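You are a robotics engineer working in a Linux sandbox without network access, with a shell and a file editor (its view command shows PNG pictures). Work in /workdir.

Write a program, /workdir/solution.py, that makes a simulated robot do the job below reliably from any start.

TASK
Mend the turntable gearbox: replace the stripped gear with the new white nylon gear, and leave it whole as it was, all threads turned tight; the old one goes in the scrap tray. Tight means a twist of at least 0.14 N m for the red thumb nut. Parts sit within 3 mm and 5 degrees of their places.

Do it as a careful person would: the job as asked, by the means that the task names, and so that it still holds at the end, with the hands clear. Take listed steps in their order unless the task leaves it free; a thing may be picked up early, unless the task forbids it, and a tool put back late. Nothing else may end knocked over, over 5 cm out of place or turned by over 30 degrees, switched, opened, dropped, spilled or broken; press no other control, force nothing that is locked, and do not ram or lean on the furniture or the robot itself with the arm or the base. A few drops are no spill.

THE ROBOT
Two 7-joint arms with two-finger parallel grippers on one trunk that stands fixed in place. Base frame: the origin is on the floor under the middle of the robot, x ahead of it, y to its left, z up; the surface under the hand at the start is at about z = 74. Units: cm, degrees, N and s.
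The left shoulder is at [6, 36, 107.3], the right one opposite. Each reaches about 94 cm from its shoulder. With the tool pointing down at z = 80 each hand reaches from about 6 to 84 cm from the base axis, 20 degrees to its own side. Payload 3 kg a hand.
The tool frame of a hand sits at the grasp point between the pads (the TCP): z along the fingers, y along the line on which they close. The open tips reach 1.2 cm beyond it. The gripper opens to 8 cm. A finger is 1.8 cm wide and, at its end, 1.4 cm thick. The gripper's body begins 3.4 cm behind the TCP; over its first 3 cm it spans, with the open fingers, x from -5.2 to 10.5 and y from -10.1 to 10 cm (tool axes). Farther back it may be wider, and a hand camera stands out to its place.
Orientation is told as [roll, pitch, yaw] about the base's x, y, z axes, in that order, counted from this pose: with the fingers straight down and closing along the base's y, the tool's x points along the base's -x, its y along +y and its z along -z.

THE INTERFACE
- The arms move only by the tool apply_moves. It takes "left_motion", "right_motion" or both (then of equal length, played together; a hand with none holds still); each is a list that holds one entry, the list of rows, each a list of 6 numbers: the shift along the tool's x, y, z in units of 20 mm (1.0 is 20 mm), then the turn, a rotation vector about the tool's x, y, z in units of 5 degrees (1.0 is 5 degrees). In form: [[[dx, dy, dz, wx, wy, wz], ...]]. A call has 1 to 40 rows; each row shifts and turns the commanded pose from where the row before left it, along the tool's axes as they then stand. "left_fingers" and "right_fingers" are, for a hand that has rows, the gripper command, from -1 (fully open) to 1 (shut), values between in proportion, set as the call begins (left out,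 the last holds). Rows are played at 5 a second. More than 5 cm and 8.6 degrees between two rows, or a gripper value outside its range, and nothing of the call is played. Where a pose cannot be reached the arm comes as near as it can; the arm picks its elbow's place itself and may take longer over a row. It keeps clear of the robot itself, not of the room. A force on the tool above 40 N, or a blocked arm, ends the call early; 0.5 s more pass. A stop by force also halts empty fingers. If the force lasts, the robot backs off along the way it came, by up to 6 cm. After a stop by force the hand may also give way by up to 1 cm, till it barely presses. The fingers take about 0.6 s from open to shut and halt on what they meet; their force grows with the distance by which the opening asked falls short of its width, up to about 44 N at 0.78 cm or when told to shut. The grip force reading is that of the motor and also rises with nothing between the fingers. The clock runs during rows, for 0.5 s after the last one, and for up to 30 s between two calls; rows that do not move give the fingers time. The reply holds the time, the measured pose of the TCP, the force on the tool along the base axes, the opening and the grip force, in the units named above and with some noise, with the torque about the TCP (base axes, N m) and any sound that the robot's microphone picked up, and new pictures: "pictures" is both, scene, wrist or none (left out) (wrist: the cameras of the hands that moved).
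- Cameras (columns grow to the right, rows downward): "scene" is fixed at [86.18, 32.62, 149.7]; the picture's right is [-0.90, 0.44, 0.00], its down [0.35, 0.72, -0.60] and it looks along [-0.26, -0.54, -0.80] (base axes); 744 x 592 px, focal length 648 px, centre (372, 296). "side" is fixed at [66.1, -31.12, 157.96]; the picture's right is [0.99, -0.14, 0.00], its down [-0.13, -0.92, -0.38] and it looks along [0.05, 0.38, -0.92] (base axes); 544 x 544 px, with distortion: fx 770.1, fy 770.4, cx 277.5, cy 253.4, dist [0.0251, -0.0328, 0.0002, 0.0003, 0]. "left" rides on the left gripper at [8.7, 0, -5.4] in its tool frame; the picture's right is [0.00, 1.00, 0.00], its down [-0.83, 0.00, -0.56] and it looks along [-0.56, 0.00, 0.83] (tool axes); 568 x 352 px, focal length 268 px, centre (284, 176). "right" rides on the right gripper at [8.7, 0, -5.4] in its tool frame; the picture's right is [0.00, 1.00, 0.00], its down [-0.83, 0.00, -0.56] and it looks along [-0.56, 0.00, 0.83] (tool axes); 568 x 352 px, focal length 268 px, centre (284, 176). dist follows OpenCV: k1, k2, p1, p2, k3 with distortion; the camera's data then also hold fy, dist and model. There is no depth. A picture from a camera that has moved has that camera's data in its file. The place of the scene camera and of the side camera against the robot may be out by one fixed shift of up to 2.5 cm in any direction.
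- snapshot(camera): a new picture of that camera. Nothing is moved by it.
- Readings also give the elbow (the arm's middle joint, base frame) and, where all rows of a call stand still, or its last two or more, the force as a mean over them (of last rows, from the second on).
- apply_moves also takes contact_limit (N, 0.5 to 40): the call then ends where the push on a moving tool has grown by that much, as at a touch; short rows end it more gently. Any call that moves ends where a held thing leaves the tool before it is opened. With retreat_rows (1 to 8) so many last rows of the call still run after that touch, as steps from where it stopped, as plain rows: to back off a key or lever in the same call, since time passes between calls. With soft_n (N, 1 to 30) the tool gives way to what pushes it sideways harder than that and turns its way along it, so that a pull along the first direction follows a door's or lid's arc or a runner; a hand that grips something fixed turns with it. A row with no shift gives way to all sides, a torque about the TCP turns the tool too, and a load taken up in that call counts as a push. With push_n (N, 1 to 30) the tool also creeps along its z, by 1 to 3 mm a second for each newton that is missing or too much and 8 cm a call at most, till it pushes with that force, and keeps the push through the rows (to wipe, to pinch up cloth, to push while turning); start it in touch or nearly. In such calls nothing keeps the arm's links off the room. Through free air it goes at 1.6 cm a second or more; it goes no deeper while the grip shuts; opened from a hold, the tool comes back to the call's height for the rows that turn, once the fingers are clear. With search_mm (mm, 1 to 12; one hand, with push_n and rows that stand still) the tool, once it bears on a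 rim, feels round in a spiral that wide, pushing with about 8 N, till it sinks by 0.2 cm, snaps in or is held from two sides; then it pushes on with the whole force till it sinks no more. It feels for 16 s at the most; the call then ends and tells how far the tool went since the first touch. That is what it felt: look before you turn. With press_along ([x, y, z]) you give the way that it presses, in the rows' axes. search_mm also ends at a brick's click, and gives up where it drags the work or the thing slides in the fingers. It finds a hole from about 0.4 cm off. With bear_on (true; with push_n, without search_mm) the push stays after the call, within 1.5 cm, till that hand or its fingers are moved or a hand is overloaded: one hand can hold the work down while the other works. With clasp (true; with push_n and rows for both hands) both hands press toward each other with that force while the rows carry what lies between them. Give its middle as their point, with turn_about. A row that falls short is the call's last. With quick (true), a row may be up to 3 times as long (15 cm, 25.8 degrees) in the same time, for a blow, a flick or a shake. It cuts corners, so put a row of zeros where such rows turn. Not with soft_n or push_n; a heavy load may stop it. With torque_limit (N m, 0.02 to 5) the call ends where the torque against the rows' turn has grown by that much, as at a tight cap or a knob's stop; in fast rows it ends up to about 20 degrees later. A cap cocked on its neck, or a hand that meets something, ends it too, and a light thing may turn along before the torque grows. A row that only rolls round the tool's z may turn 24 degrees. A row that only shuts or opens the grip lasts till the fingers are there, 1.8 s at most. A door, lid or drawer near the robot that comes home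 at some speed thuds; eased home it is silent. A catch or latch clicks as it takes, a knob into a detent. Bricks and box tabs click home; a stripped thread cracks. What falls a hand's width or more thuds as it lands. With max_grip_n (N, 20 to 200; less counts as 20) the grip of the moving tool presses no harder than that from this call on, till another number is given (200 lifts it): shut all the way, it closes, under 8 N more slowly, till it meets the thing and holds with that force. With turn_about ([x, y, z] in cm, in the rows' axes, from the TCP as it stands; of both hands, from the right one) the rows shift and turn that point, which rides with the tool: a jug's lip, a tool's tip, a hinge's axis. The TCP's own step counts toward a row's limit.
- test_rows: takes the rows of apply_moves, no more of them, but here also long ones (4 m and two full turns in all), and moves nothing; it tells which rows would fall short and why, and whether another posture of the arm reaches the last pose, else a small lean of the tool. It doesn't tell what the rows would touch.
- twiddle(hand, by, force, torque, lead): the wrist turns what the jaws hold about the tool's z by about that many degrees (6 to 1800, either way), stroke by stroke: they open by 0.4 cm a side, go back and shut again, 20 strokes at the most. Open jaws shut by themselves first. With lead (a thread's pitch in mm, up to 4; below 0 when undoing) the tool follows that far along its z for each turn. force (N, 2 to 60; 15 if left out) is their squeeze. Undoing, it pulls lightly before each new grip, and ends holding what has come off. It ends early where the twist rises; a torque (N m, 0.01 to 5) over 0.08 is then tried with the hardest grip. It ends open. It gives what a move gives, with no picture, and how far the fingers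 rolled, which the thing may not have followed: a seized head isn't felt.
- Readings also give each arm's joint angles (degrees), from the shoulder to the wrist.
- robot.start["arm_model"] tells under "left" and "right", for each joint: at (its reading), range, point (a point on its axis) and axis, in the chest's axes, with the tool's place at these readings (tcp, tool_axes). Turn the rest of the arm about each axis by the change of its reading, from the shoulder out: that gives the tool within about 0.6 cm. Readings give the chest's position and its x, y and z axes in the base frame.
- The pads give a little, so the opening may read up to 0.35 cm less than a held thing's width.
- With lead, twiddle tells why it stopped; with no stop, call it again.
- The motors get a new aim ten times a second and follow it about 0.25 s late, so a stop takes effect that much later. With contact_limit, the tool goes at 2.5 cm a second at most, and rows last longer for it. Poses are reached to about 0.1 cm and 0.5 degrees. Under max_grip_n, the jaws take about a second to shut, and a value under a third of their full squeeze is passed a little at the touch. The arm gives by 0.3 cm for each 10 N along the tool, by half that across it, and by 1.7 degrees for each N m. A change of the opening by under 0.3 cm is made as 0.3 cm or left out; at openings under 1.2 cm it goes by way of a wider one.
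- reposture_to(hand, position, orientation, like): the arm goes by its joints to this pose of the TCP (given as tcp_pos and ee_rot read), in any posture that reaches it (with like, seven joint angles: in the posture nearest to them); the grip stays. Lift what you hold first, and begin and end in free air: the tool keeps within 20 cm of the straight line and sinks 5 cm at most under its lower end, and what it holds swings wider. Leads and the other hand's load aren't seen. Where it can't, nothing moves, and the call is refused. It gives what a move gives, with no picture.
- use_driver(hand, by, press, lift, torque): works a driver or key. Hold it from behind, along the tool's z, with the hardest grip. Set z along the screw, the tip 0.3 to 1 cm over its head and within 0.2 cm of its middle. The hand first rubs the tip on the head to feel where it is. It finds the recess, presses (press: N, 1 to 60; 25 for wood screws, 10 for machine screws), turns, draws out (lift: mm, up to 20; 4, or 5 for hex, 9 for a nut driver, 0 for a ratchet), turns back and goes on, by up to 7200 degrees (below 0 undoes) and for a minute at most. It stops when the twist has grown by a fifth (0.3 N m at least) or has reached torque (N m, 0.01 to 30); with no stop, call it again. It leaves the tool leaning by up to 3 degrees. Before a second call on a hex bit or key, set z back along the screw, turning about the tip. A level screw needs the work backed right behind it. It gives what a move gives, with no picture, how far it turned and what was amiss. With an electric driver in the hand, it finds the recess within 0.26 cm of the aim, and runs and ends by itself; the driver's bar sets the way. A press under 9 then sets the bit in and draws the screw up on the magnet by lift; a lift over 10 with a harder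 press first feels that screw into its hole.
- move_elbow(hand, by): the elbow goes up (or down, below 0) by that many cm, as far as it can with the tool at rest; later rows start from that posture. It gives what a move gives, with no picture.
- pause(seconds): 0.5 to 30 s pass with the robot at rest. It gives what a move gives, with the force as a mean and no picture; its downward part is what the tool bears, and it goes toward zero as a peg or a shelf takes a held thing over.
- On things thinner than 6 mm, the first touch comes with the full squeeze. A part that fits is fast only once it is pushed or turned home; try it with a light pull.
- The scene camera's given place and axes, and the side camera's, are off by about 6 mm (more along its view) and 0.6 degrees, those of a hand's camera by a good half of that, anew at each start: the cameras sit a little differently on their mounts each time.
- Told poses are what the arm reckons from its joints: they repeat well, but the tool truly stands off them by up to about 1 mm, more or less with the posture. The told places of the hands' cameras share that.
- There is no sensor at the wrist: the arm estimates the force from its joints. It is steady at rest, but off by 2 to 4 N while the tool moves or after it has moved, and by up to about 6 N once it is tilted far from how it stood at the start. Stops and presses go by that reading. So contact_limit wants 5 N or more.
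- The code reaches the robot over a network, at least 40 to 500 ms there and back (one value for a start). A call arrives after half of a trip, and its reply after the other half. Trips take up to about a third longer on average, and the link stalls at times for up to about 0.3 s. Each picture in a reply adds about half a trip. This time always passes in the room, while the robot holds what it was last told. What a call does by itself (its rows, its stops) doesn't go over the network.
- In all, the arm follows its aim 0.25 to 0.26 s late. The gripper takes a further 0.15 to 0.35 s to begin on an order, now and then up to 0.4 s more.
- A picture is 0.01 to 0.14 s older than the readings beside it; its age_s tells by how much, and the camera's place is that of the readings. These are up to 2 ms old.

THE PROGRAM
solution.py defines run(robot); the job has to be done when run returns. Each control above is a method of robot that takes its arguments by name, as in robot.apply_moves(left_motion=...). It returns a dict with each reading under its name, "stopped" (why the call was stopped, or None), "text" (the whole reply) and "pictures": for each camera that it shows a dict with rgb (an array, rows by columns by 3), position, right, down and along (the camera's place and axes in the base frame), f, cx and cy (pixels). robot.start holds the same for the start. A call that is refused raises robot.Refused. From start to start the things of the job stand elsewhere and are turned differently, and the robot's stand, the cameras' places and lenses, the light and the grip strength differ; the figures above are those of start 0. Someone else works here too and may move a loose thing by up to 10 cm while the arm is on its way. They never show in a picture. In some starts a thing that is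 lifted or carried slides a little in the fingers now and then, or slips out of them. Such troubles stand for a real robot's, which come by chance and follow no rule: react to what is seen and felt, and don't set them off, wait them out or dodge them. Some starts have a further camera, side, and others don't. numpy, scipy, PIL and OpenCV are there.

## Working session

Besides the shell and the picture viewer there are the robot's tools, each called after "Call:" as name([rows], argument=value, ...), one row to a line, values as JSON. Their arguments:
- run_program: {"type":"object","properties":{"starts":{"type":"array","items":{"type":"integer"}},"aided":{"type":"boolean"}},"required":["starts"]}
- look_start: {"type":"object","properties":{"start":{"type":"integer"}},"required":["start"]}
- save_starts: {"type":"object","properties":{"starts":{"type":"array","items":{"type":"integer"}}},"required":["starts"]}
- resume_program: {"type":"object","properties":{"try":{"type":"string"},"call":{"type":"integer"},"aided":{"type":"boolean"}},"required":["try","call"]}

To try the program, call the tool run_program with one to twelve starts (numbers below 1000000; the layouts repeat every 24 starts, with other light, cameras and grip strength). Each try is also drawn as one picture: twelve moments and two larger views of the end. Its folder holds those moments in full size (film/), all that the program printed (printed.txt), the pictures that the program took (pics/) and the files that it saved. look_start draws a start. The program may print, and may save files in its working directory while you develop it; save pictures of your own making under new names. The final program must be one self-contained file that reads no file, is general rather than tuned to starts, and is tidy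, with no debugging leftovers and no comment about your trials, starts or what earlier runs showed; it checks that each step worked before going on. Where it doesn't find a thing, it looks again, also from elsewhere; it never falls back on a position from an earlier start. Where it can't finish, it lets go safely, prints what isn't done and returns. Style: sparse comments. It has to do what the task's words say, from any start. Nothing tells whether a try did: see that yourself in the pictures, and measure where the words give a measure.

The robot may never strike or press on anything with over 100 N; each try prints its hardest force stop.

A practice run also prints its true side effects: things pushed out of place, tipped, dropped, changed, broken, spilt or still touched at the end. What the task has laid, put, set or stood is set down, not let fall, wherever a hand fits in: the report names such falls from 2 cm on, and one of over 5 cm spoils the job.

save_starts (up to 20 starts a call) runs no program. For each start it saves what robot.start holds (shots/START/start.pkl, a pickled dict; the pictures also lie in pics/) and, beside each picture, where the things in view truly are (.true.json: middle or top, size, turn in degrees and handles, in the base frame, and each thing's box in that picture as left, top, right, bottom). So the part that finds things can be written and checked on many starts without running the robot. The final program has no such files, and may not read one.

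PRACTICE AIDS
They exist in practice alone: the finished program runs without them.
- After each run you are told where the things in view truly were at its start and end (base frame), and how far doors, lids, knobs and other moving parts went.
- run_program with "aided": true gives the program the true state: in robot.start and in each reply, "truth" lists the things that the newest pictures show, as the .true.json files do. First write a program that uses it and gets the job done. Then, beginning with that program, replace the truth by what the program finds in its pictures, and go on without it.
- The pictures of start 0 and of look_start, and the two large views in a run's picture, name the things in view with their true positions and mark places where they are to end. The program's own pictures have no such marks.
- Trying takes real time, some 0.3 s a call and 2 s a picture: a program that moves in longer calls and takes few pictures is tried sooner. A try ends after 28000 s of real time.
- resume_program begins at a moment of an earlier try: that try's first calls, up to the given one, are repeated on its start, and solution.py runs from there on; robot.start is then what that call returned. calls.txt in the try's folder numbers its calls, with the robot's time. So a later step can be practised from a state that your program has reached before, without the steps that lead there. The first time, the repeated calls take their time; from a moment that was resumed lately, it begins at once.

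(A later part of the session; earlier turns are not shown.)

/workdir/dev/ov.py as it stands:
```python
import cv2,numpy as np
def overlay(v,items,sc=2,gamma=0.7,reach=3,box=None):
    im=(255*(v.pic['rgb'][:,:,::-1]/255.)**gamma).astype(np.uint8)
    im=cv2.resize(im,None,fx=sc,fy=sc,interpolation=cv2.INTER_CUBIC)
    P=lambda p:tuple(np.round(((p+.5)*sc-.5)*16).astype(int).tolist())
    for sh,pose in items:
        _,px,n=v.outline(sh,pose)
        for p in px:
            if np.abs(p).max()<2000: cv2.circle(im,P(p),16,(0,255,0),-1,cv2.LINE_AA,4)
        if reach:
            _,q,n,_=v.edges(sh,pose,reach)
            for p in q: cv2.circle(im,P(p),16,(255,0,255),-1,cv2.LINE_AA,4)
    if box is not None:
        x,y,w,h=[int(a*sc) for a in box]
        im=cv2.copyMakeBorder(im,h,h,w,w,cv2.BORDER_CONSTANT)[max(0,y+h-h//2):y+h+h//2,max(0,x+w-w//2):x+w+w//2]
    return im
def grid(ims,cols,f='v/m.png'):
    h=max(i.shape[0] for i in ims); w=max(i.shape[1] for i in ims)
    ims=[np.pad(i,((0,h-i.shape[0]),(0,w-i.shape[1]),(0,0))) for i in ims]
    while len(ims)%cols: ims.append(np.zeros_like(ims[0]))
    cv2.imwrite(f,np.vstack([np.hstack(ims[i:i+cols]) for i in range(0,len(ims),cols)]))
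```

Call:
run_program(starts=[102,103,104,105,106,107,108,109,110,111,112,113])

```text
start 102: the program ran to its end; ended at 1317 s after 653 calls; force stops 0; side effects: none; picture: runs/049_start102/film.png
truly, at the start (base frame, cm): gearbox case middle [69.3, 9.8, 77.4], turned 3.0 degrees; brass gear middle [66.4, 7.9, 78.4], turned 3.0 degrees; white nylon gear middle [79.7, 22.9, 75.0], turned -24.0 degrees; black gear middle [73.1, 8.2, 78.4], turned 3.0 degrees; gearbox cover middle [69.4, 8.0, 79.8], turned 3.0 degrees; red thumb nut middle [62.2, 7.7, 80.9], turned 3.0 degrees; red thumb nut middle [76.6, 8.3, 80.9], turned 3.0 degrees; stripped gear middle [69.7, 8.0, 78.4], turned 3.0 degrees; scrap tray top [77.7, -6.1, 74.4], turned 83.0 degrees; orange t-shirt middle [76.5, -26.5, 76.6], its own corners (two of the hem, then the upper outer ends) [[77.9, -16.6, 74.2], [70.8, -31.6, 74.2], [73.5, -32.6, 75.6], [82.7, -21.9, 74.1]], the middle of its top edge [74.1, -38.8, 74.8], 20% lying open; scrap tray middle [77.7, -6.1, 75.4], turned 83.0 degrees; blue t-shirt middle [74.5, 38.4, 76.6], its own corners (two of the hem, then the upper outer ends) [[65.7, 43.1, 74.2], [77.3, 31.3, 74.2], [79.2, 33.5, 75.6], [72.3, 45.8, 74.1]], the middle of its top edge [85.2, 32.0, 74.8], 20% lying open
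truly, at the end (base frame, cm): gearbox case middle [69.4, 9.8, 77.4], turned 2.0 degrees; brass gear middle [66.5, 7.9, 78.4], turned 2.0 degrees; white nylon gear middle [69.8, 8.1, 78.4], turned -107.0 degrees; black gear middle [73.2, 8.2, 78.4], turned 2.0 degrees; gearbox cover middle [69.5, 8.0, 79.8], turned 2.0 degrees; red thumb nut middle [62.3, 7.7, 80.9], turned 28.0 degrees; red thumb nut middle [76.7, 8.4, 80.9], turned -115.0 degrees; stripped gear middle [77.7, -6.1, 75.4], turned 0.0 degrees; scrap tray top [77.7, -6.1, 74.4], turned 83.0 degrees; blue t-shirt middle [74.5, 38.4, 76.6], its own corners (two of the hem, then the upper outer ends) [[65.7, 43.1, 74.2], [77.3, 31.3, 74.2], [79.2, 33.5, 75.6], [72.3, 45.8, 74.1]], the middle of its top edge [85.2, 32.0, 74.8], 20% lying open; orange t-shirt middle [76.5, -26.5, 76.6], its own corners (two of the hem, then the upper outer ends) [[77.9, -16.6, 74.2], [70.8, -31.6, 74.2], [73.5, -32.6, 75.6], [82.7, -21.9, 74.1]], the middle of its top edge [74.1, -38.8, 74.8], 20% lying open

start 103: the program ran to its end; ended at 1252 s after 663 calls; force stops 0; side effects: none; picture: runs/049_start103/film.png
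truly, at the start (base frame, cm): gearbox case middle [74.2, -6.3, 77.4], turned -1.0 degrees; brass gear middle [71.1, -8.1, 78.4], turned -1.0 degrees; white nylon gear middle [76.1, 4.4, 75.0], turned -5.0 degrees; black gear middle [77.8, -8.2, 78.4], turned -1.0 degrees; gearbox cover middle [74.1, -8.1, 79.8], turned -1.0 degrees; red thumb nut middle [66.9, -8.0, 80.9], turned -1.0 degrees; red thumb nut middle [81.3, -8.3, 80.9], turned -1.0 degrees; stripped gear middle [74.4, -8.1, 78.4], turned -1.0 degrees; scrap tray top [72.2, -22.1, 74.4], turned -85.0 degrees; blue t-shirt middle [74.5, 23.4, 76.6], its own corners (two of the hem, then the upper outer ends) [[65.7, 28.1, 74.2], [77.3, 16.3, 74.2], [79.2, 18.5, 75.6], [72.3, 30.8, 74.1]], the middle of its top edge [85.2, 17.0, 74.8], 20% lying open; scrap tray middle [72.2, -22.1, 75.4], turned -85.0 degrees; folded teal t-shirt middle [73.4, 48.1, 77.1], turned -89.0 degrees; folded teal t-shirt middle [73.7, 47.3, 75.0], turned -91.0 degrees; rack jaw middle [88.5, 2.5, 76.5], turned 165.0 degrees; orange t-shirt middle [76.5, -41.5, 76.6], its own corners (two of the hem, then the upper outer ends) [[77.9, -31.6, 74.2], [70.8, -46.6, 74.2], [73.5, -47.6, 75.6], [82.7, -36.9, 74.1]], the middle of its top edge [74.1, -53.8, 74.8], 20% lying open
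truly, at the end (base frame, cm): gearbox case middle [74.2, -6.4, 77.4], turned -1.0 degrees; brass gear middle [71.1, -8.1, 78.4], turned 0.0 degrees; white nylon gear middle [74.4, -8.2, 78.4], turned -62.0 degrees; black gear middle [77.8, -8.2, 78.4], turned 0.0 degrees; gearbox cover middle [74.1, -8.2, 79.8], turned -1.0 degrees; red thumb nut middle [67.0, -8.1, 80.9], turned 155.0 degrees; red thumb nut middle [81.4, -8.3, 80.9], turned 28.0 degrees; stripped gear middle [72.1, -22.2, 75.4], turned -30.0 degrees; scrap tray top [72.2, -22.1, 74.4], turned -85.0 degrees; scrap tray middle [72.2, -22.1, 75.4], turned -85.0 degrees; blue t-shirt middle [74.5, 23.4, 76.6], its own corners (two of the hem, then the upper outer ends) [[65.7, 28.1, 74.2], [77.3, 16.3, 74.2], [79.2, 18.5, 75.6], [72.3, 30.8, 74.1]], the middle of its top edge [85.2, 17.0, 74.8], 20% lying open; orange t-shirt middle [76.5, -41.5, 76.6], its own corners (two of the hem, then the upper outer ends) [[77.9, -31.6, 74.2], [70.8, -46.6, 74.2], [73.5, -47.6, 75.6], [82.7, -36.9, 74.1]], the middle of its top edge [74.1, -53.8, 74.8], 20% lying open

start 104: the program ran to its end; ended at 1606 s after 715 calls; force stops 0; side effects: none; picture: runs/049_start104/film.png
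truly, at the start (base frame, cm): gearbox case middle [74.8, 2.1, 77.4], turned -8.0 degrees; brass gear middle [71.5, 0.7, 78.4], turned -8.0 degrees; white nylon gear middle [76.2, 16.4, 75.0], turned -16.0 degrees; black gear middle [78.2, -0.3, 78.4], turned -8.0 degrees; gearbox cover middle [74.5, 0.3, 79.8], turned -8.0 degrees; red thumb nut middle [67.4, 1.3, 80.9], turned -8.0 degrees; red thumb nut middle [81.6, -0.8, 80.9], turned -8.0 degrees; stripped gear middle [74.8, 0.2, 78.4], turned -8.0 degrees; scrap tray top [69.2, -14.0, 74.4], turned -122.0 degrees; blue t-shirt middle [74.5, 33.4, 76.6], its own corners (two of the hem, then the upper outer ends) [[65.7, 38.1, 74.2], [77.3, 26.3, 74.2], [79.2, 28.5, 75.6], [72.3, 40.8, 74.1]], the middle of its top edge [85.2, 27.0, 74.8], 20% lying open; scrap tray middle [69.2, -14.0, 75.4], turned -122.0 degrees; orange t-shirt middle [76.5, -31.5, 76.6], its own corners (two of the hem, then the upper outer ends) [[77.9, -21.6, 74.2], [70.8, -36.6, 74.2], [73.5, -37.6, 75.6], [82.7, -26.9, 74.1]], the middle of its top edge [74.1, -43.8, 74.8], 20% lying open; rack jaw middle [88.5, 12.5, 76.5], turned 165.0 degrees; folded teal t-shirt middle [73.4, 58.1, 77.1], turned -89.0 degrees
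truly, at the end (base frame, cm): gearbox case middle [74.8, 2.1, 77.4], turned -8.0 degrees; brass gear middle [71.6, 0.8, 78.4], turned -9.0 degrees; white nylon gear middle [74.9, 0.3, 78.4], turned -119.0 degrees; black gear middle [78.2, -0.2, 78.4], turned -9.0 degrees; gearbox cover middle [74.6, 0.3, 79.8], turned -9.0 degrees; red thumb nut middle [67.5, 1.4, 80.9], turned 120.0 degrees; red thumb nut middle [81.7, -0.7, 80.9], turned -39.0 degrees; stripped gear middle [69.5, -13.9, 75.4], turned -14.0 degrees; scrap tray top [69.2, -14.0, 74.4], turned -122.0 degrees; blue t-shirt middle [74.5, 33.4, 76.6], its own corners (two of the hem, then the upper outer ends) [[65.7, 38.1, 74.2], [77.3, 26.3, 74.2], [79.2, 28.5, 75.6], [72.3, 40.8, 74.1]], the middle of its top edge [85.2, 27.0, 74.8], 20% lying open; orange t-shirt middle [76.5, -31.5, 76.6], its own corners (two of the hem, then the upper outer ends) [[77.9, -21.6, 74.2], [70.8, -36.6, 74.2], [73.5, -37.6, 75.6], [82.7, -26.9, 74.1]], the middle of its top edge [74.1, -43.8, 74.8], 20% lying open; scrap tray middle [69.2, -14.0, 75.4], turned -122.0 degrees; folded teal t-shirt middle [73.4, 58.1, 77.1], turned -89.0 degrees; folded teal t-shirt middle [73.7, 57.3, 75.0], turned -91.0 degrees

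start 105: the program ran to its end; ended at 1202 s after 595 calls; force stops 0; side effects: none; picture: runs/049_start105/film.png
truly, at the start (base frame, cm): gearbox case middle [64.3, -3.7, 77.4], turned 21.0 degrees; brass gear middle [62.1, -6.5, 78.4], turned 21.0 degrees; white nylon gear middle [77.8, 13.9, 75.0], turned 25.0 degrees; black gear middle [68.4, -4.1, 78.4], turned 21.0 degrees; gearbox cover middle [64.9, -5.4, 79.8], turned 21.0 degrees; red thumb nut middle [58.2, -8.0, 80.9], turned 21.0 degrees; red thumb nut middle [71.6, -2.8, 80.9], turned 21.0 degrees; stripped gear middle [65.2, -5.3, 78.4], turned 21.0 degrees; scrap tray top [69.0, -22.2, 74.4], turned -96.0 degrees; blue t-shirt middle [74.5, 28.4, 76.6], its own corners (two of the hem, then the upper outer ends) [[65.7, 33.1, 74.2], [77.3, 21.3, 74.2], [79.2, 23.5, 75.6], [72.3, 35.8, 74.1]], the middle of its top edge [85.2, 22.0, 74.8], 20% lying open; scrap tray middle [69.0, -22.2, 75.4], turned -96.0 degrees; folded teal t-shirt middle [73.4, 53.1, 77.1], turned -89.0 degrees; folded teal t-shirt middle [73.7, 52.3, 75.0], turned -91.0 degrees; rack jaw middle [88.5, 7.5, 76.5], turned 165.0 degrees; orange t-shirt middle [76.5, -36.5, 76.6], its own corners (two of the hem, then the upper outer ends) [[77.9, -26.6, 74.2], [70.8, -41.6, 74.2], [73.5, -42.6, 75.6], [82.7, -31.9, 74.1]], the middle of its top edge [74.1, -48.8, 74.8], 20% lying open
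truly, at the end (base frame, cm): gearbox case middle [64.4, -3.8, 77.4], turned 22.0 degrees; brass gear middle [62.2, -6.6, 78.4], turned 22.0 degrees; white nylon gear middle [65.3, -5.4, 78.4], turned -8.0 degrees; black gear middle [68.4, -4.1, 78.4], turned 22.0 degrees; gearbox cover middle [65.0, -5.5, 79.8], turned 22.0 degrees; red thumb nut middle [58.3, -8.2, 80.9], turned -9.0 degrees; red thumb nut middle [71.7, -2.8, 80.9], turned 31.0 degrees; stripped gear middle [68.8, -22.1, 75.4], turned -60.0 degrees; scrap tray top [69.0, -22.2, 74.4], turned -96.0 degrees; scrap tray middle [69.0, -22.2, 75.4], turned -96.0 degrees; blue t-shirt middle [74.5, 28.4, 76.6], its own corners (two of the hem, then the upper outer ends) [[65.7, 33.1, 74.2], [77.3, 21.3, 74.2], [79.2, 23.5, 75.6], [72.3, 35.8, 74.1]], the middle of its top edge [85.2, 22.0, 74.8], 20% lying open; orange t-shirt middle [76.5, -36.5, 76.6], its own corners (two of the hem, then the upper outer ends) [[77.9, -26.6, 74.2], [70.8, -41.6, 74.2], [73.5, -42.6, 75.6], [82.7, -31.9, 74.1]], the middle of its top edge [74.1, -48.8, 74.8], 20% lying open

start 106: the program ran to its end; ended at 1448 s after 735 calls; force stops 0; side effects: none; picture: runs/049_start106/film.png
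truly, at the start (base frame, cm): gearbox case middle [74.3, -4.9, 77.4], turned 0.0 degrees; brass gear middle [71.3, -6.7, 78.4], turned 0.0 degrees; white nylon gear middle [81.1, 8.6, 75.0], turned 1.0 degrees; black gear middle [78.0, -6.7, 78.4], turned 0.0 degrees; gearbox cover middle [74.3, -6.7, 79.8], turned 0.0 degrees; red thumb nut middle [67.1, -6.7, 80.9], turned 0.0 degrees; red thumb nut middle [81.5, -6.7, 80.9], turned 0.0 degrees; stripped gear middle [74.6, -6.7, 78.4], turned 0.0 degrees; scrap tray top [75.3, -18.1, 74.4], turned -96.0 degrees; scrap tray middle [75.3, -18.1, 75.4], turned -96.0 degrees; orange t-shirt middle [81.5, -36.5, 76.6], its own corners (two of the hem, then the upper outer ends) [[82.9, -26.6, 74.2], [75.8, -41.6, 74.2], [78.5, -42.6, 75.6], [87.7, -31.9, 74.1]], the middle of its top edge [79.1, -48.8, 74.8], 20% lying open; blue t-shirt middle [79.5, 28.4, 76.6], its own corners (two of the hem, then the upper outer ends) [[70.7, 33.1, 74.2], [82.3, 21.3, 74.2], [84.2, 23.5, 75.6], [77.3, 35.8, 74.1]], the middle of its top edge [90.2, 22.0, 74.8], 20% lying open
truly, at the end (base frame, cm): gearbox case middle [74.3, -5.0, 77.4], turned 0.0 degrees; brass gear middle [71.3, -6.8, 78.4], turned 0.0 degrees; white nylon gear middle [74.6, -6.7, 78.4], turned -50.0 degrees; black gear middle [78.0, -6.7, 78.4], turned 1.0 degrees; gearbox cover middle [74.3, -6.8, 79.8], turned 0.0 degrees; red thumb nut middle [67.1, -6.8, 80.9], turned 47.0 degrees; red thumb nut middle [81.5, -6.7, 80.9], turned -24.0 degrees; stripped gear middle [75.1, -18.1, 75.4], turned -15.0 degrees; scrap tray top [75.3, -18.1, 74.4], turned -96.0 degrees; blue t-shirt middle [79.5, 28.4, 76.6], its own corners (two of the hem, then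 the upper outer ends) [[70.7, 33.1, 74.2], [82.3, 21.3, 74.2], [84.2, 23.5, 75.6], [77.3, 35.8, 74.1]], the middle of its top edge [90.2, 22.0, 74.8], 20% lying open; scrap tray middle [75.3, -18.1, 75.4], turned -96.0 degrees; orange t-shirt middle [81.5, -36.5, 76.6], its own corners (two of the hem, then the upper outer ends) [[82.9, -26.6, 74.2], [75.8, -41.6, 74.2], [78.5, -42.6, 75.6], [87.7, -31.9, 74.1]], the middle of its top edge [79.1, -48.8, 74.8], 20% lying open; folded teal t-shirt middle [78.4, 53.1, 77.1], turned -89.0 degrees; folded teal t-shirt middle [78.7, 52.3, 75.0], turned -91.0 degrees

start 107: the program ran to its end; ended at 1355 s after 677 calls; force stops 0; side effects: none; picture: runs/049_start107/film.png
truly, at the start (base frame, cm): gearbox case middle [72.6, -8.9, 77.4], turned 34.0 degrees; brass gear middle [71.1, -12.1, 78.4], turned 34.0 degrees; white nylon gear middle [79.4, 5.0, 75.0], turned -14.0 degrees; black gear middle [76.7, -8.3, 78.4], turned 34.0 degrees; gearbox cover middle [73.6, -10.4, 79.8], turned 34.0 degrees; red thumb nut middle [67.6, -14.4, 80.9], turned 34.0 degrees; red thumb nut middle [79.6, -6.4, 80.9], turned 34.0 degrees; stripped gear middle [73.9, -10.2, 78.4], turned 34.0 degrees; scrap tray top [74.1, -28.5, 74.4], turned -88.0 degrees; blue t-shirt middle [79.5, 23.4, 76.6], its own corners (two of the hem, then the upper outer ends) [[70.7, 28.1, 74.2], [82.3, 16.3, 74.2], [84.2, 18.5, 75.6], [77.3, 30.8, 74.1]], the middle of its top edge [90.2, 17.0, 74.8], 20% lying open; scrap tray middle [74.1, -28.5, 75.4], turned -88.0 degrees
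truly, at the end (base frame, cm): gearbox case middle [72.7, -8.9, 77.4], turned 34.0 degrees; brass gear middle [71.2, -12.1, 78.4], turned 34.0 degrees; white nylon gear middle [74.0, -10.3, 78.4], turned -16.0 degrees; black gear middle [76.8, -8.4, 78.4], turned 34.0 degrees; gearbox cover middle [73.7, -10.5, 79.8], turned 33.0 degrees; red thumb nut middle [67.7, -14.4, 80.9], turned -109.0 degrees; red thumb nut middle [79.7, -6.5, 80.9], turned 20.0 degrees; stripped gear middle [74.0, -28.5, 75.4], turned -59.0 degrees; scrap tray top [74.1, -28.5, 74.4], turned -88.0 degrees; scrap tray middle [74.1, -28.5, 75.4], turned -88.0 degrees; folded teal t-shirt middle [78.4, 48.1, 77.1], turned -89.0 degrees; blue t-shirt middle [79.5, 23.4, 76.6], its own corners (two of the hem, then the upper outer ends) [[70.7, 28.1, 74.2], [82.3, 16.3, 74.2], [84.2, 18.5, 75.6], [77.3, 30.8, 74.1]], the middle of its top edge [90.2, 17.0, 74.8], 20% lying open; orange t-shirt middle [81.5, -41.5, 76.6], its own corners (two of the hem, then the upper outer ends) [[82.9, -31.6, 74.2], [75.8, -46.6, 74.2], [78.5, -47.6, 75.6], [87.7, -36.9, 74.1]], the middle of its top edge [79.1, -53.8, 74.8], 20% lying open; folded teal t-shirt middle [78.7, 47.3, 75.0], turned -91.0 degrees

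start 108: the program ran to its end; ended at 1353 s after 742 calls; force stops 0; side effects: none; picture: runs/049_start108/film.png
truly, at the start (base frame, cm): gearbox case middle [76.1, 5.8, 77.4], turned 18.0 degrees; brass gear middle [73.8, 3.1, 78.4], turned 18.0 degrees; white nylon gear middle [73.8, 19.2, 75.0], turned -24.0 degrees; black gear middle [80.1, 5.2, 78.4], turned 18.0 degrees; gearbox cover middle [76.6, 4.1, 79.8], turned 18.0 degrees; red thumb nut middle [69.8, 1.8, 80.9], turned 18.0 degrees; red thumb nut middle [83.5, 6.3, 80.9], turned 18.0 degrees; stripped gear middle [76.9, 4.2, 78.4], turned 18.0 degrees; scrap tray top [74.3, -9.6, 74.4], turned -95.0 degrees; orange t-shirt middle [76.5, -26.5, 76.6], its own corners (two of the hem, then the upper outer ends) [[77.9, -16.6, 74.2], [70.8, -31.6, 74.2], [73.5, -32.6, 75.6], [82.7, -21.9, 74.1]], the middle of its top edge [74.1, -38.8, 74.8], 20% lying open; blue t-shirt middle [74.5, 38.4, 76.6], its own corners (two of the hem, then the upper outer ends) [[65.7, 43.1, 74.2], [77.3, 31.3, 74.2], [79.2, 33.5, 75.6], [72.3, 45.8, 74.1]], the middle of its top edge [85.2, 32.0, 74.8], 20% lying open; scrap tray middle [74.3, -9.6, 75.4], turned -95.0 degrees
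truly, at the end (base frame, cm): gearbox case middle [76.0, 5.7, 77.4], turned 18.0 degrees; brass gear middle [73.7, 3.1, 78.4], turned 18.0 degrees; white nylon gear middle [76.8, 4.1, 78.4], turned -122.0 degrees; black gear middle [80.0, 5.2, 78.4], turned 18.0 degrees; gearbox cover middle [76.5, 4.0, 79.8], turned 18.0 degrees; red thumb nut middle [69.7, 1.8, 80.9], turned -10.0 degrees; red thumb nut middle [83.4, 6.2, 80.9], turned -2.0 degrees; stripped gear middle [74.2, -9.8, 75.4], turned -60.0 degrees; scrap tray top [74.3, -9.6, 74.4], turned -95.0 degrees; blue t-shirt middle [74.5, 38.4, 76.6], its own corners (two of the hem, then the upper outer ends) [[65.7, 43.1, 74.2], [77.3, 31.3, 74.2], [79.2, 33.5, 75.6], [72.3, 45.8, 74.1]], the middle of its top edge [85.2, 32.0, 74.8], 20% lying open; orange t-shirt middle [76.5, -26.5, 76.6], its own corners (two of the hem, then the upper outer ends) [[77.9, -16.6, 74.2], [70.8, -31.6, 74.2], [73.5, -32.6, 75.6], [82.7, -21.9, 74.1]], the middle of its top edge [74.1, -38.8, 74.8], 20% lying open; scrap tray middle [74.3, -9.6, 75.4], turned -95.0 degrees; folded teal t-shirt middle [73.4, 63.1, 77.1], turned -89.0 degrees; folded teal t-shirt middle [73.7, 62.3, 75.0], turned -91.0 degrees

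start 109: the program ran to its end; ended at 1257 s after 665 calls; force stops 0; side effects: none; picture: runs/049_start109/film.png
truly, at the start (base frame, cm): gearbox case middle [67.0, 10.6, 77.4], turned 6.0 degrees; brass gear middle [64.2, 8.5, 78.4], turned 6.0 degrees; white nylon gear middle [79.1, 22.2, 75.0], turned -2.0 degrees; black gear middle [70.9, 9.2, 78.4], turned 6.0 degrees; gearbox cover middle [67.2, 8.8, 79.8], turned 6.0 degrees; red thumb nut middle [60.1, 8.1, 80.9], turned 6.0 degrees; red thumb nut middle [74.4, 9.5, 80.9], turned 6.0 degrees; stripped gear middle [67.5, 8.9, 78.4], turned 6.0 degrees; scrap tray top [77.8, -5.0, 74.4], turned 41.0 degrees; orange t-shirt middle [76.5, -26.5, 76.6], its own corners (two of the hem, then the upper outer ends) [[77.9, -16.6, 74.2], [70.8, -31.6, 74.2], [73.5, -32.6, 75.6], [82.7, -21.9, 74.1]], the middle of its top edge [74.1, -38.8, 74.8], 20% lying open; blue t-shirt middle [74.5, 38.4, 76.6], its own corners (two of the hem, then the upper outer ends) [[65.7, 43.1, 74.2], [77.3, 31.3, 74.2], [79.2, 33.5, 75.6], [72.3, 45.8, 74.1]], the middle of its top edge [85.2, 32.0, 74.8], 20% lying open; scrap tray middle [77.8, -5.0, 75.4], turned 41.0 degrees
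truly, at the end (base frame, cm): gearbox case middle [67.0, 10.5, 77.4], turned 5.0 degrees; brass gear middle [64.2, 8.5, 78.4], turned 5.0 degrees; white nylon gear middle [67.5, 8.8, 78.4], turned -65.0 degrees; black gear middle [70.9, 9.1, 78.4], turned 5.0 degrees; gearbox cover middle [67.2, 8.7, 79.8], turned 5.0 degrees; red thumb nut middle [60.0, 8.1, 80.9], turned -13.0 degrees; red thumb nut middle [74.4, 9.4, 80.9], turned 43.0 degrees; stripped gear middle [78.0, -4.8, 75.4], turned 0.0 degrees; scrap tray top [77.8, -5.0, 74.4], turned 41.0 degrees; blue t-shirt middle [74.5, 38.4, 76.6], its own corners (two of the hem, then the upper outer ends) [[65.7, 43.1, 74.2], [77.3, 31.3, 74.2], [79.2, 33.5, 75.6], [72.3, 45.8, 74.1]], the middle of its top edge [85.2, 32.0, 74.8], 20% lying open; orange t-shirt middle [76.5, -26.5, 76.6], its own corners (two of the hem, then the upper outer ends) [[77.9, -16.6, 74.2], [70.8, -31.6, 74.2], [73.5, -32.6, 75.6], [82.7, -21.9, 74.1]], the middle of its top edge [74.1, -38.8, 74.8], 20% lying open; folded teal t-shirt middle [73.4, 63.1, 77.1], turned -89.0 degrees; folded teal t-shirt middle [73.7, 62.3, 75.0], turned -91.0 degrees

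start 110: the program ran to its end; ended at 1407 s after 617 calls; force stops 0; side effects: none; picture: runs/049_start110/film.png
truly, at the start (base frame, cm): gearbox case middle [66.9, 1.6, 77.4], turned -11.0 degrees; brass gear middle [63.6, 0.4, 78.4], turned -11.0 degrees; white nylon gear middle [78.4, 14.4, 75.0], turned -32.0 degrees; black gear middle [70.2, -0.9, 78.4], turned -11.0 degrees; gearbox cover middle [66.6, -0.2, 79.8], turned -11.0 degrees; red thumb nut middle [59.5, 1.2, 80.9], turned -11.0 degrees; red thumb nut middle [73.6, -1.5, 80.9], turned -11.0 degrees; stripped gear middle [66.9, -0.2, 78.4], turned -11.0 degrees; scrap tray top [72.1, -15.2, 74.4], turned -95.0 degrees; orange t-shirt middle [76.5, -31.5, 76.6], its own corners (two of the hem, then the upper outer ends) [[77.9, -21.6, 74.2], [70.8, -36.6, 74.2], [73.5, -37.6, 75.6], [82.7, -26.9, 74.1]], the middle of its top edge [74.1, -43.8, 74.8], 20% lying open; scrap tray middle [72.1, -15.2, 75.4], turned -95.0 degrees; blue t-shirt middle [74.5, 33.4, 76.6], its own corners (two of the hem, then the upper outer ends) [[65.7, 38.1, 74.2], [77.3, 26.3, 74.2], [79.2, 28.5, 75.6], [72.3, 40.8, 74.1]], the middle of its top edge [85.2, 27.0, 74.8], 20% lying open
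truly, at the end (base frame, cm): gearbox case middle [66.8, 1.6, 77.4], turned -11.0 degrees; brass gear middle [63.5, 0.4, 78.4], turned -11.0 degrees; white nylon gear middle [66.7, -0.2, 78.4], turned -171.0 degrees; black gear middle [70.0, -0.8, 78.4], turned -11.0 degrees; gearbox cover middle [66.4, -0.2, 79.8], turned -11.0 degrees; red thumb nut middle [59.4, 1.2, 80.9], turned -166.0 degrees; red thumb nut middle [73.5, -1.5, 80.9], turned 64.0 degrees; stripped gear middle [72.0, -15.1, 75.4], turned -76.0 degrees; scrap tray top [72.1, -15.2, 74.4], turned -95.0 degrees; blue t-shirt middle [74.5, 33.4, 76.6], its own corners (two of the hem, then the upper outer ends) [[65.7, 38.1, 74.2], [77.3, 26.3, 74.2], [79.2, 28.5, 75.6], [72.3, 40.8, 74.1]], the middle of its top edge [85.2, 27.0, 74.8], 20% lying open; orange t-shirt middle [76.5, -31.5, 76.6], its own corners (two of the hem, then the upper outer ends) [[77.9, -21.6, 74.2], [70.8, -36.6, 74.2], [73.5, -37.6, 75.6], [82.7, -26.9, 74.1]], the middle of its top edge [74.1, -43.8, 74.8], 20% lying open; scrap tray middle [72.1, -15.2, 75.4], turned -95.0 degrees; folded teal t-shirt middle [73.4, 58.1, 77.1], turned -89.0 degrees; folded teal t-shirt middle [73.7, 57.3, 75.0], turned -91.0 degrees

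start 111: the program ran to its end; ended at 2073 s after 975 calls; force stops 0; side effects: none; picture: runs/049_start111/film.png
truly, at the start (base frame, cm): gearbox case middle [68.2, 3.3, 77.4], turned -8.0 degrees; brass gear middle [65.0, 2.0, 78.4], turned -8.0 degrees; white nylon gear middle [73.8, 17.3, 75.0], turned -25.0 degrees; black gear middle [71.6, 1.0, 78.4], turned -8.0 degrees; gearbox cover middle [68.0, 1.6, 79.8], turned -8.0 degrees; red thumb nut middle [60.8, 2.6, 80.9], turned -8.0 degrees; red thumb nut middle [75.1, 0.5, 80.9], turned -8.0 degrees; stripped gear middle [68.3, 1.5, 78.4], turned -8.0 degrees; scrap tray top [71.3, -13.5, 74.4], turned -92.0 degrees; orange t-shirt middle [76.5, -31.5, 76.6], its own corners (two of the hem, then the upper outer ends) [[77.9, -21.6, 74.2], [70.8, -36.6, 74.2], [73.5, -37.6, 75.6], [82.7, -26.9, 74.1]], the middle of its top edge [74.1, -43.8, 74.8], 20% lying open; scrap tray middle [71.3, -13.5, 75.4], turned -92.0 degrees; blue t-shirt middle [74.5, 33.4, 76.6], its own corners (two of the hem, then the upper outer ends) [[65.7, 38.1, 74.2], [77.3, 26.3, 74.2], [79.2, 28.5, 75.6], [72.3, 40.8, 74.1]], the middle of its top edge [85.2, 27.0, 74.8], 20% lying open
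truly, at the end (base frame, cm): gearbox case middle [68.3, 3.3, 77.4], turned -9.0 degrees; brass gear middle [65.1, 1.9, 78.4], turned -9.0 degrees; white nylon gear middle [68.4, 1.4, 78.4], turned 82.0 degrees; black gear middle [71.7, 0.9, 78.4], turned -8.0 degrees; gearbox cover middle [68.1, 1.4, 79.8], turned -9.0 degrees; red thumb nut middle [61.0, 2.5, 80.9], turned -93.0 degrees; red thumb nut middle [75.2, 0.4, 80.9], turned -36.0 degrees; stripped gear middle [71.3, -13.4, 75.4], turned -45.0 degrees; scrap tray top [71.3, -13.5, 74.4], turned -92.0 degrees; blue t-shirt middle [74.5, 33.4, 76.6], its own corners (two of the hem, then the upper outer ends) [[65.7, 38.1, 74.2], [77.3, 26.3, 74.2], [79.2, 28.5, 75.6], [72.3, 40.8, 74.1]], the middle of its top edge [85.2, 27.0, 74.8], 20% lying open; orange t-shirt middle [76.5, -31.5, 76.6], its own corners (two of the hem, then the upper outer ends) [[77.9, -21.6, 74.2], [70.8, -36.6, 74.2], [73.5, -37.6, 75.6], [82.7, -26.9, 74.1]], the middle of its top edge [74.1, -43.8, 74.8], 20% lying open; folded teal t-shirt middle [73.4, 58.1, 77.1], turned -89.0 degrees; scrap tray middle [71.3, -13.5, 75.4], turned -92.0 degrees; folded teal t-shirt middle [73.7, 57.3, 75.0], turned -91.0 degrees

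start 112: the program ran to its end; ended at 1424 s after 676 calls; force stops 0; side effects: none; picture: runs/049_start112/film.png
truly, at the start (base frame, cm): gearbox case middle [77.0, 1.0, 77.4], turned 1.0 degrees; brass gear middle [74.0, -0.9, 78.4], turned 1.0 degrees; white nylon gear middle [79.5, 18.7, 75.0], turned 2.0 degrees; black gear middle [80.7, -0.8, 78.4], turned 1.0 degrees; gearbox cover middle [77.0, -0.8, 79.8], turned 1.0 degrees; red thumb nut middle [69.8, -1.0, 80.9], turned 1.0 degrees; red thumb nut middle [84.2, -0.7, 80.9], turned 1.0 degrees; stripped gear middle [77.3, -0.8, 78.4], turned 1.0 degrees; scrap tray top [68.5, -14.5, 74.4], turned -104.0 degrees; scrap tray middle [68.5, -14.5, 75.4], turned -104.0 degrees; orange t-shirt middle [76.5, -31.5, 76.6], its own corners (two of the hem, then the upper outer ends) [[77.9, -21.6, 74.2], [70.8, -36.6, 74.2], [73.5, -37.6, 75.6], [82.7, -26.9, 74.1]], the middle of its top edge [74.1, -43.8, 74.8], 20% lying open; blue t-shirt middle [74.5, 33.4, 76.6], its own corners (two of the hem, then the upper outer ends) [[65.7, 38.1, 74.2], [77.3, 26.3, 74.2], [79.2, 28.5, 75.6], [72.3, 40.8, 74.1]], the middle of its top edge [85.2, 27.0, 74.8], 20% lying open
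truly, at the end (base frame, cm): gearbox case middle [77.0, 1.1, 77.4], turned 1.0 degrees; brass gear middle [74.1, -0.8, 78.4], turned 1.0 degrees; white nylon gear middle [77.4, -0.7, 78.4], turned -39.0 degrees; black gear middle [80.7, -0.6, 78.4], turned 2.0 degrees; gearbox cover middle [77.1, -0.8, 79.8], turned 1.0 degrees; red thumb nut middle [69.9, -0.9, 80.9], turned 159.0 degrees; red thumb nut middle [84.3, -0.6, 80.9], turned 20.0 degrees; stripped gear middle [68.3, -14.4, 75.4], turned -30.0 degrees; scrap tray top [68.5, -14.5, 74.4], turned -104.0 degrees; orange t-shirt middle [76.5, -31.5, 76.6], its own corners (two of the hem, then the upper outer ends) [[77.9, -21.6, 74.2], [70.8, -36.6, 74.2], [73.5, -37.6, 75.6], [82.7, -26.9, 74.1]], the middle of its top edge [74.1, -43.8, 74.8], 20% lying open; blue t-shirt middle [74.5, 33.4, 76.6], its own corners (two of the hem, then the upper outer ends) [[65.7, 38.1, 74.2], [77.3, 26.3, 74.2], [79.2, 28.5, 75.6], [72.3, 40.8, 74.1]], the middle of its top edge [85.2, 27.0, 74.8], 20% lying open; scrap tray middle [68.5, -14.5, 75.4], turned -104.0 degrees; folded teal t-shirt middle [73.4, 58.1, 77.1], turned -89.0 degrees; folded teal t-shirt middle [73.7, 57.3, 75.0], turned -91.0 degrees

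start 113: the program ran to its end; ended at 1205 s after 628 calls; force stops 0; side effects: none; picture: runs/049_start113/film.png
truly, at the start (base frame, cm): gearbox case middle [69.1, -2.1, 77.4], turned 11.0 degrees; brass gear middle [66.5, -4.4, 78.4], turned 11.0 degrees; white nylon gear middle [74.4, 13.9, 75.0], turned -16.0 degrees; black gear middle [73.1, -3.1, 78.4], turned 11.0 degrees; gearbox cover middle [69.5, -3.8, 79.8], turned 11.0 degrees; red thumb nut middle [62.4, -5.2, 80.9], turned 11.0 degrees; red thumb nut middle [76.5, -2.5, 80.9], turned 11.0 degrees; stripped gear middle [69.8, -3.8, 78.4], turned 11.0 degrees; scrap tray top [69.9, -17.2, 74.4], turned -79.0 degrees; scrap tray middle [69.9, -17.2, 75.4], turned -79.0 degrees; orange t-shirt middle [76.5, -36.5, 76.6], its own corners (two of the hem, then the upper outer ends) [[77.9, -26.6, 74.2], [70.8, -41.6, 74.2], [73.5, -42.6, 75.6], [82.7, -31.9, 74.1]], the middle of its top edge [74.1, -48.8, 74.8], 20% lying open; blue t-shirt middle [74.5, 28.4, 76.6], its own corners (two of the hem, then the upper outer ends) [[65.7, 33.1, 74.2], [77.3, 21.3, 74.2], [79.2, 23.5, 75.6], [72.3, 35.8, 74.1]], the middle of its top edge [85.2, 22.0, 74.8], 20% lying open
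truly, at the end (base frame, cm): gearbox case middle [69.1, -2.2, 77.4], turned 11.0 degrees; brass gear middle [66.5, -4.5, 78.4], turned 11.0 degrees; white nylon gear middle [69.7, -3.9, 78.4], turned -90.0 degrees; black gear middle [73.0, -3.2, 78.4], turned 11.0 degrees; gearbox cover middle [69.4, -3.9, 79.8], turned 11.0 degrees; red thumb nut middle [62.4, -5.3, 80.9], turned 62.0 degrees; red thumb nut middle [76.5, -2.5, 80.9], turned 63.0 degrees; stripped gear middle [69.8, -17.3, 75.4], turned -30.0 degrees; scrap tray top [70.0, -17.2, 74.4], turned -79.0 degrees; blue t-shirt middle [74.5, 28.4, 76.6], its own corners (two of the hem, then the upper outer ends) [[65.7, 33.1, 74.2], [77.3, 21.3, 74.2], [79.2, 23.5, 75.6], [72.3, 35.8, 74.1]], the middle of its top edge [85.2, 22.0, 74.8], 20% lying open; orange t-shirt middle [76.5, -36.5, 76.6], its own corners (two of the hem, then the upper outer ends) [[77.9, -26.6, 74.2], [70.8, -41.6, 74.2], [73.5, -42.6, 75.6], [82.7, -31.9, 74.1]], the middle of its top edge [74.1, -48.8, 74.8], 20% lying open; scrap tray middle [70.0, -17.2, 75.4], turned -79.0 degrees; folded teal t-shirt middle [73.4, 53.1, 77.1], turned -89.0 degrees
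```

```bash
cd /workdir; md5sum solution.py; wc -l solution.py; ls runs | tail -15; cat dev/pl.py; cat dev/pv.py; cat runs/049_start111/printed.txt | head; ls runs/049_start111
```

```text
c12583189a65fba90723b23769e442e5  solution.py
1433 solution.py
048_start97
048_start98
048_start99
049_start102
049_start103
049_start104
049_start105
049_start106
049_start107
049_start108
049_start109
049_start110
049_start111
049_start112
049_start113
import sys,glob,json,os,re
run=sys.argv[1]; a,b=map(int,sys.argv[2:4])
fs=sorted(glob.glob('runs/%s/pics/*.json'%run),key=lambda f:int(os.path.basename(f).split('_')[0]))
out=[]
for f in fs:
    n=int(os.path.basename(f).split('_')[0])
    if a<=n<=b and 'true' not in f:
        d=json.load(open(f)); p=d['position']; al=d['along']
        tcp=[p[i]+al[i]*0.0 for i in range(3)]
        r,dn=d['right'],d['down']
        x=[-0.83*dn[i]-0.56*al[i] for i in range(3)]; z=[-0.56*dn[i]+0.83*al[i] for i in range(3)]
        tcp=[p[i]-8.7*x[i]+5.4*z[i] for i in range(3)]
        out.append('%s(%.0f,%.0f,%.0f)'%(os.path.basename(f)[:-5].replace('_left','L').replace('_right','R'),*tcp))
print(' '.join(out))
import sys,glob,cv2,numpy as np
sys.path.insert(0,'dev')
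from ov import grid
run=sys.argv[1]; ims=[]
for n in sys.argv[3:]:
    f=glob.glob('runs/%s/pics/%03d_*.png'%(run,int(n)))[0]
    im=cv2.imread(f); im=(255*(im/255.)**0.8).astype(np.uint8); cv2.putText(im,f.split('/')[-1],(3,14),0,0.5,(255,255,255),1,cv2.LINE_AA); ims.append(im)
grid(ims,int(sys.argv[2]))
calls.txt
film
film.png
pics
printed.txt
solution.py
```

```bash
cd /workdir; head -c 3000 runs/049_start111/calls.txt; echo; grep -n -i -E "thud|slip|left the|sound|crack" runs/049_start1*/calls.txt | head -40
```

```text
1 1.9 s apply_moves
2 4.3 s apply_moves
3 5.6 s pause
4 5.8 s snapshot
5 8.6 s apply_moves
6 9.9 s pause
7 10.2 s snapshot
8 12.8 s apply_moves
9 14.0 s pause
10 14.3 s snapshot
11 16.7 s apply_moves
12 17.9 s pause
13 18.2 s snapshot
14 22.4 s apply_moves
15 24.4 s apply_moves
16 25.7 s pause
17 25.9 s snapshot
18 28.7 s apply_moves
19 30.0 s pause
20 30.3 s snapshot
21 33.0 s apply_moves
22 34.3 s pause
23 34.6 s snapshot
24 36.9 s apply_moves
25 38.2 s pause
26 38.5 s snapshot
27 43.7 s apply_moves
28 48.5 s apply_moves
29 49.8 s pause
30 50.0 s snapshot
31 52.2 s apply_moves
32 53.5 s pause
33 53.8 s snapshot
34 55.9 s apply_moves
35 57.2 s pause
36 57.5 s snapshot
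37 59.6 s apply_moves
38 60.9 s pause
39 61.2 s snapshot
40 68.5 s apply_moves
41 73.7 s apply_moves
42 75.0 s pause
43 75.3 s snapshot
44 77.4 s apply_moves
45 78.7 s pause
46 79.0 s snapshot
47 81.1 s apply_moves
48 82.4 s pause
49 82.7 s snapshot
50 84.9 s apply_moves
51 86.2 s pause
52 86.4 s snapshot
53 95.0 s apply_moves
54 99.2 s apply_moves
55 100.5 s pause
56 100.8 s snapshot
57 104.7 s apply_moves
58 106.0 s pause
59 106.3 s snapshot
60 110.3 s apply_moves
61 111.5 s pause
62 111.8 s snapshot
63 116.0 s apply_moves
64 117.3 s pause
65 117.6 s snapshot
66 125.4 s apply_moves
67 126.7 s pause
68 127.0 s snapshot
69 129.4 s apply_moves
70 130.6 s pause
71 130.9 s snapshot
72 133.4 s apply_moves
73 134.7 s pause
74 135.0 s snapshot
75 137.3 s apply_moves
76 138.6 s pause
77 138.9 s snapshot
78 147.2 s apply_moves
79 149.5 s apply_moves
80 150.5 s apply_moves
81 151.9 s apply_moves
82 153.3 s apply_moves
83 154.3 s apply_moves
84 155.5 s apply_moves
85 158.1 s apply_moves
86 161.0 s apply_moves
87 162.6 s apply_moves
88 165.7 s apply_moves
89 167.3 s apply_moves
90 170.5 s apply_moves
91 171.7 s apply_moves
92 174.9 s apply_moves
93 176.9 s apply_moves
94 180.2 s apply_moves
95 181.5 s apply_moves
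96 184.7 s apply_moves
97 186.7 s apply_moves
98 189.9 s apply_moves
99 191.1 s apply_moves
100 194.3 s apply_moves
101 196.1 s apply_moves
102 199.2 s apply_moves
103 200.6 s apply_moves
104 203.8 s apply_moves
105 205.8 s apply_moves
106 209.0 s apply_moves
107 210.4 s apply_moves
108 213.6 s apply_moves
109 215.3 s apply_moves
110 219.3 s apply_moves
111 221.6 s apply_moves
112 224.8 s apply_moves
113 226.6 s apply_moves
114 229.8 s apply_moves
115 231.2 s apply_moves
116 232.4 s pause
117 233.8 s apply_moves
118 235.2 s apply_moves
119 238.4 s apply_moves
120 240.2 s apply_moves
121 243.4 s apply_moves
122 244.8 s apply_moves
123 246.1 s pause
124 247.4 s apply_moves
125 249.7 s apply_moves
126 252.9 s apply_moves
127 254.7 s apply_moves
128 257.8 s apply_moves
129 259.2 s apply_moves
130 260.5 s pause
131 261.7 s apply_moves
132 263.0 s pause
133 264.2 s apply_moves
134 265.5 s pause
135 267.0 s apply_moves
136 268.2 s apply_moves
137 270.6 s apply_moves
138 274.7 s apply_moves
139 279.3 s apply_moves
140 281.1 s apply_moves
141 282.5 s apply_moves
142 284.1 s apply_moves
143 28
```

```bash
cd /workdir; python dev/pl.py 049_start111 0 2000
```

```text
000L(46,25,100) 000_scene(96,39,128) 000_side(69,-11,154) 000R(51,-26,104) 005L(58,32,100) 008L(72,22,100) 012L(58,18,100) 016L(58,4,100) 021R(58,-32,100) 025R(72,-22,100) 028R(58,-18,100) 032R(58,-4,100) 038L(68,2,86) 041L(68,2,86) 045L(68,2,86) 048L(68,2,86) 055R(68,1,86) 058R(68,1,86) 062R(68,1,86) 066R(68,1,86) 072L(72,14,86) 076L(70,19,86) 079L(74,21,86) 083L(78,17,86) 087L(68,1,86) 090L(68,1,86) 094L(68,1,86) 097L(68,1,86) 180R(60,-9,87) 183R(59,-14,87) 187R(64,-16,87) 190R(66,-12,87) 195L(68,1,86) 198L(68,2,86) 267L(79,9,86) 271L(76,13,86) 274L(71,11,86) 277L(73,6,86) 280L(72,14,86) 283L(70,19,86) 287L(74,21,86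) 290L(78,17,86) 295L(74,17,78) 311L(64,17,86) 314L(61,21,86) 318L(57,19,86) 321L(58,14,86) 324L(57,5,86) 327L(56,10,86) 330L(61,12,86) 334L(63,7,86) 340R(59,8,79) 368L(59,14,86) 371L(57,19,86) 374L(62,21,86) 377L(65,17,86) 380L(68,1,86) 384L(68,1,86) 396L(62,12,86) 399L(60,17,86) 402L(65,19,86) 406L(68,15,86) 411L(65,16,78) 433R(58,-17,86) 436R(56,-21,86) 439R(60,-24,86) 442R(63,-20,86) 446R(71,-14,89) 449R(68,2,86) 452R(68,2,86) 471R(71,-14,89) 474R(69,-10,86) 477R(68,-15,86) 480R(72,-17,86) 483R(75,-13,86) 487L(58,14,86) 490L(57,19,86) 494L(61,21,86) 497L(64,17,86) 500L(67,22,86) 503L(64,26,86) 506L(59,23,86) 509L(61,18,86) 516R(64,22,79) 542L(59,13,86) 545L(58,18,86) 548L(63,20,86) 551L(65,16,86) 555R(68,2,86) 558R(68,2,86) 562R(62,16,85) 566R(62,16,78) 590R(68,2,86) 593R(68,1,86) 596R(58,-17,86) 599R(56,-22,86) 603R(60,-24,86) 606R(63,-20,86) 612L(68,1,85) 617L(68,2,85) 623L(59,-20,85) 627L(59,-20,77) 642R(57,-17,87) 645R(56,-22,87) 648R(60,-24,87) 651R(63,-20,87) 655L(68,2,86) 658L(68,2,86) 662L(59,-20,85) 666L(59,-20,77) 682R(63,-2,87) 685R(62,-7,87) 688R(67,-8,87) 691R(69,-4,87) 694R(68,-7,87) 697R(66,-11,87) 700R(61,-10,87) 703R(62,-5,87) 710R(64,-8,79) 733R(59,-15,86) 736R(58,-20,86) 739R(62,-22,86) 742R(65,-18,86) 747L(68,1,86) 750L(68,1,86) 754L(61,-18,85) 758L(61,-18,77) 775R(59,-15,87) 778R(57,-20,87) 781R(62,-22,87) 784R(65,-18,86) 789L(68,1,86) 792L(68,2,86) 796L(61,-18,85) 800L(61,-18,77) 829R(60,-9,86) 832R(59,-14,87) 835R(63,-16,87) 838R(66,-12,87) 842L(68,1,86) 845L(68,2,86) 849L(62,-12,85) 853L(62,-12,78) 920L(68,2,86) 923L(68,2,86) 926L(72,6,86) 929L(71,11,86) 932L(76,13,86) 935L(79,9,86) 938L(68,1,86) 941L(68,2,86) 944L(75,9,85) 948L(75,9,78) 1018L(68,1,86) 1021L(68,2,86) 1024L(68,2,86) 1027L(68,2,86) 1039L(68,1,86) 1042L(68,1,86)
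```

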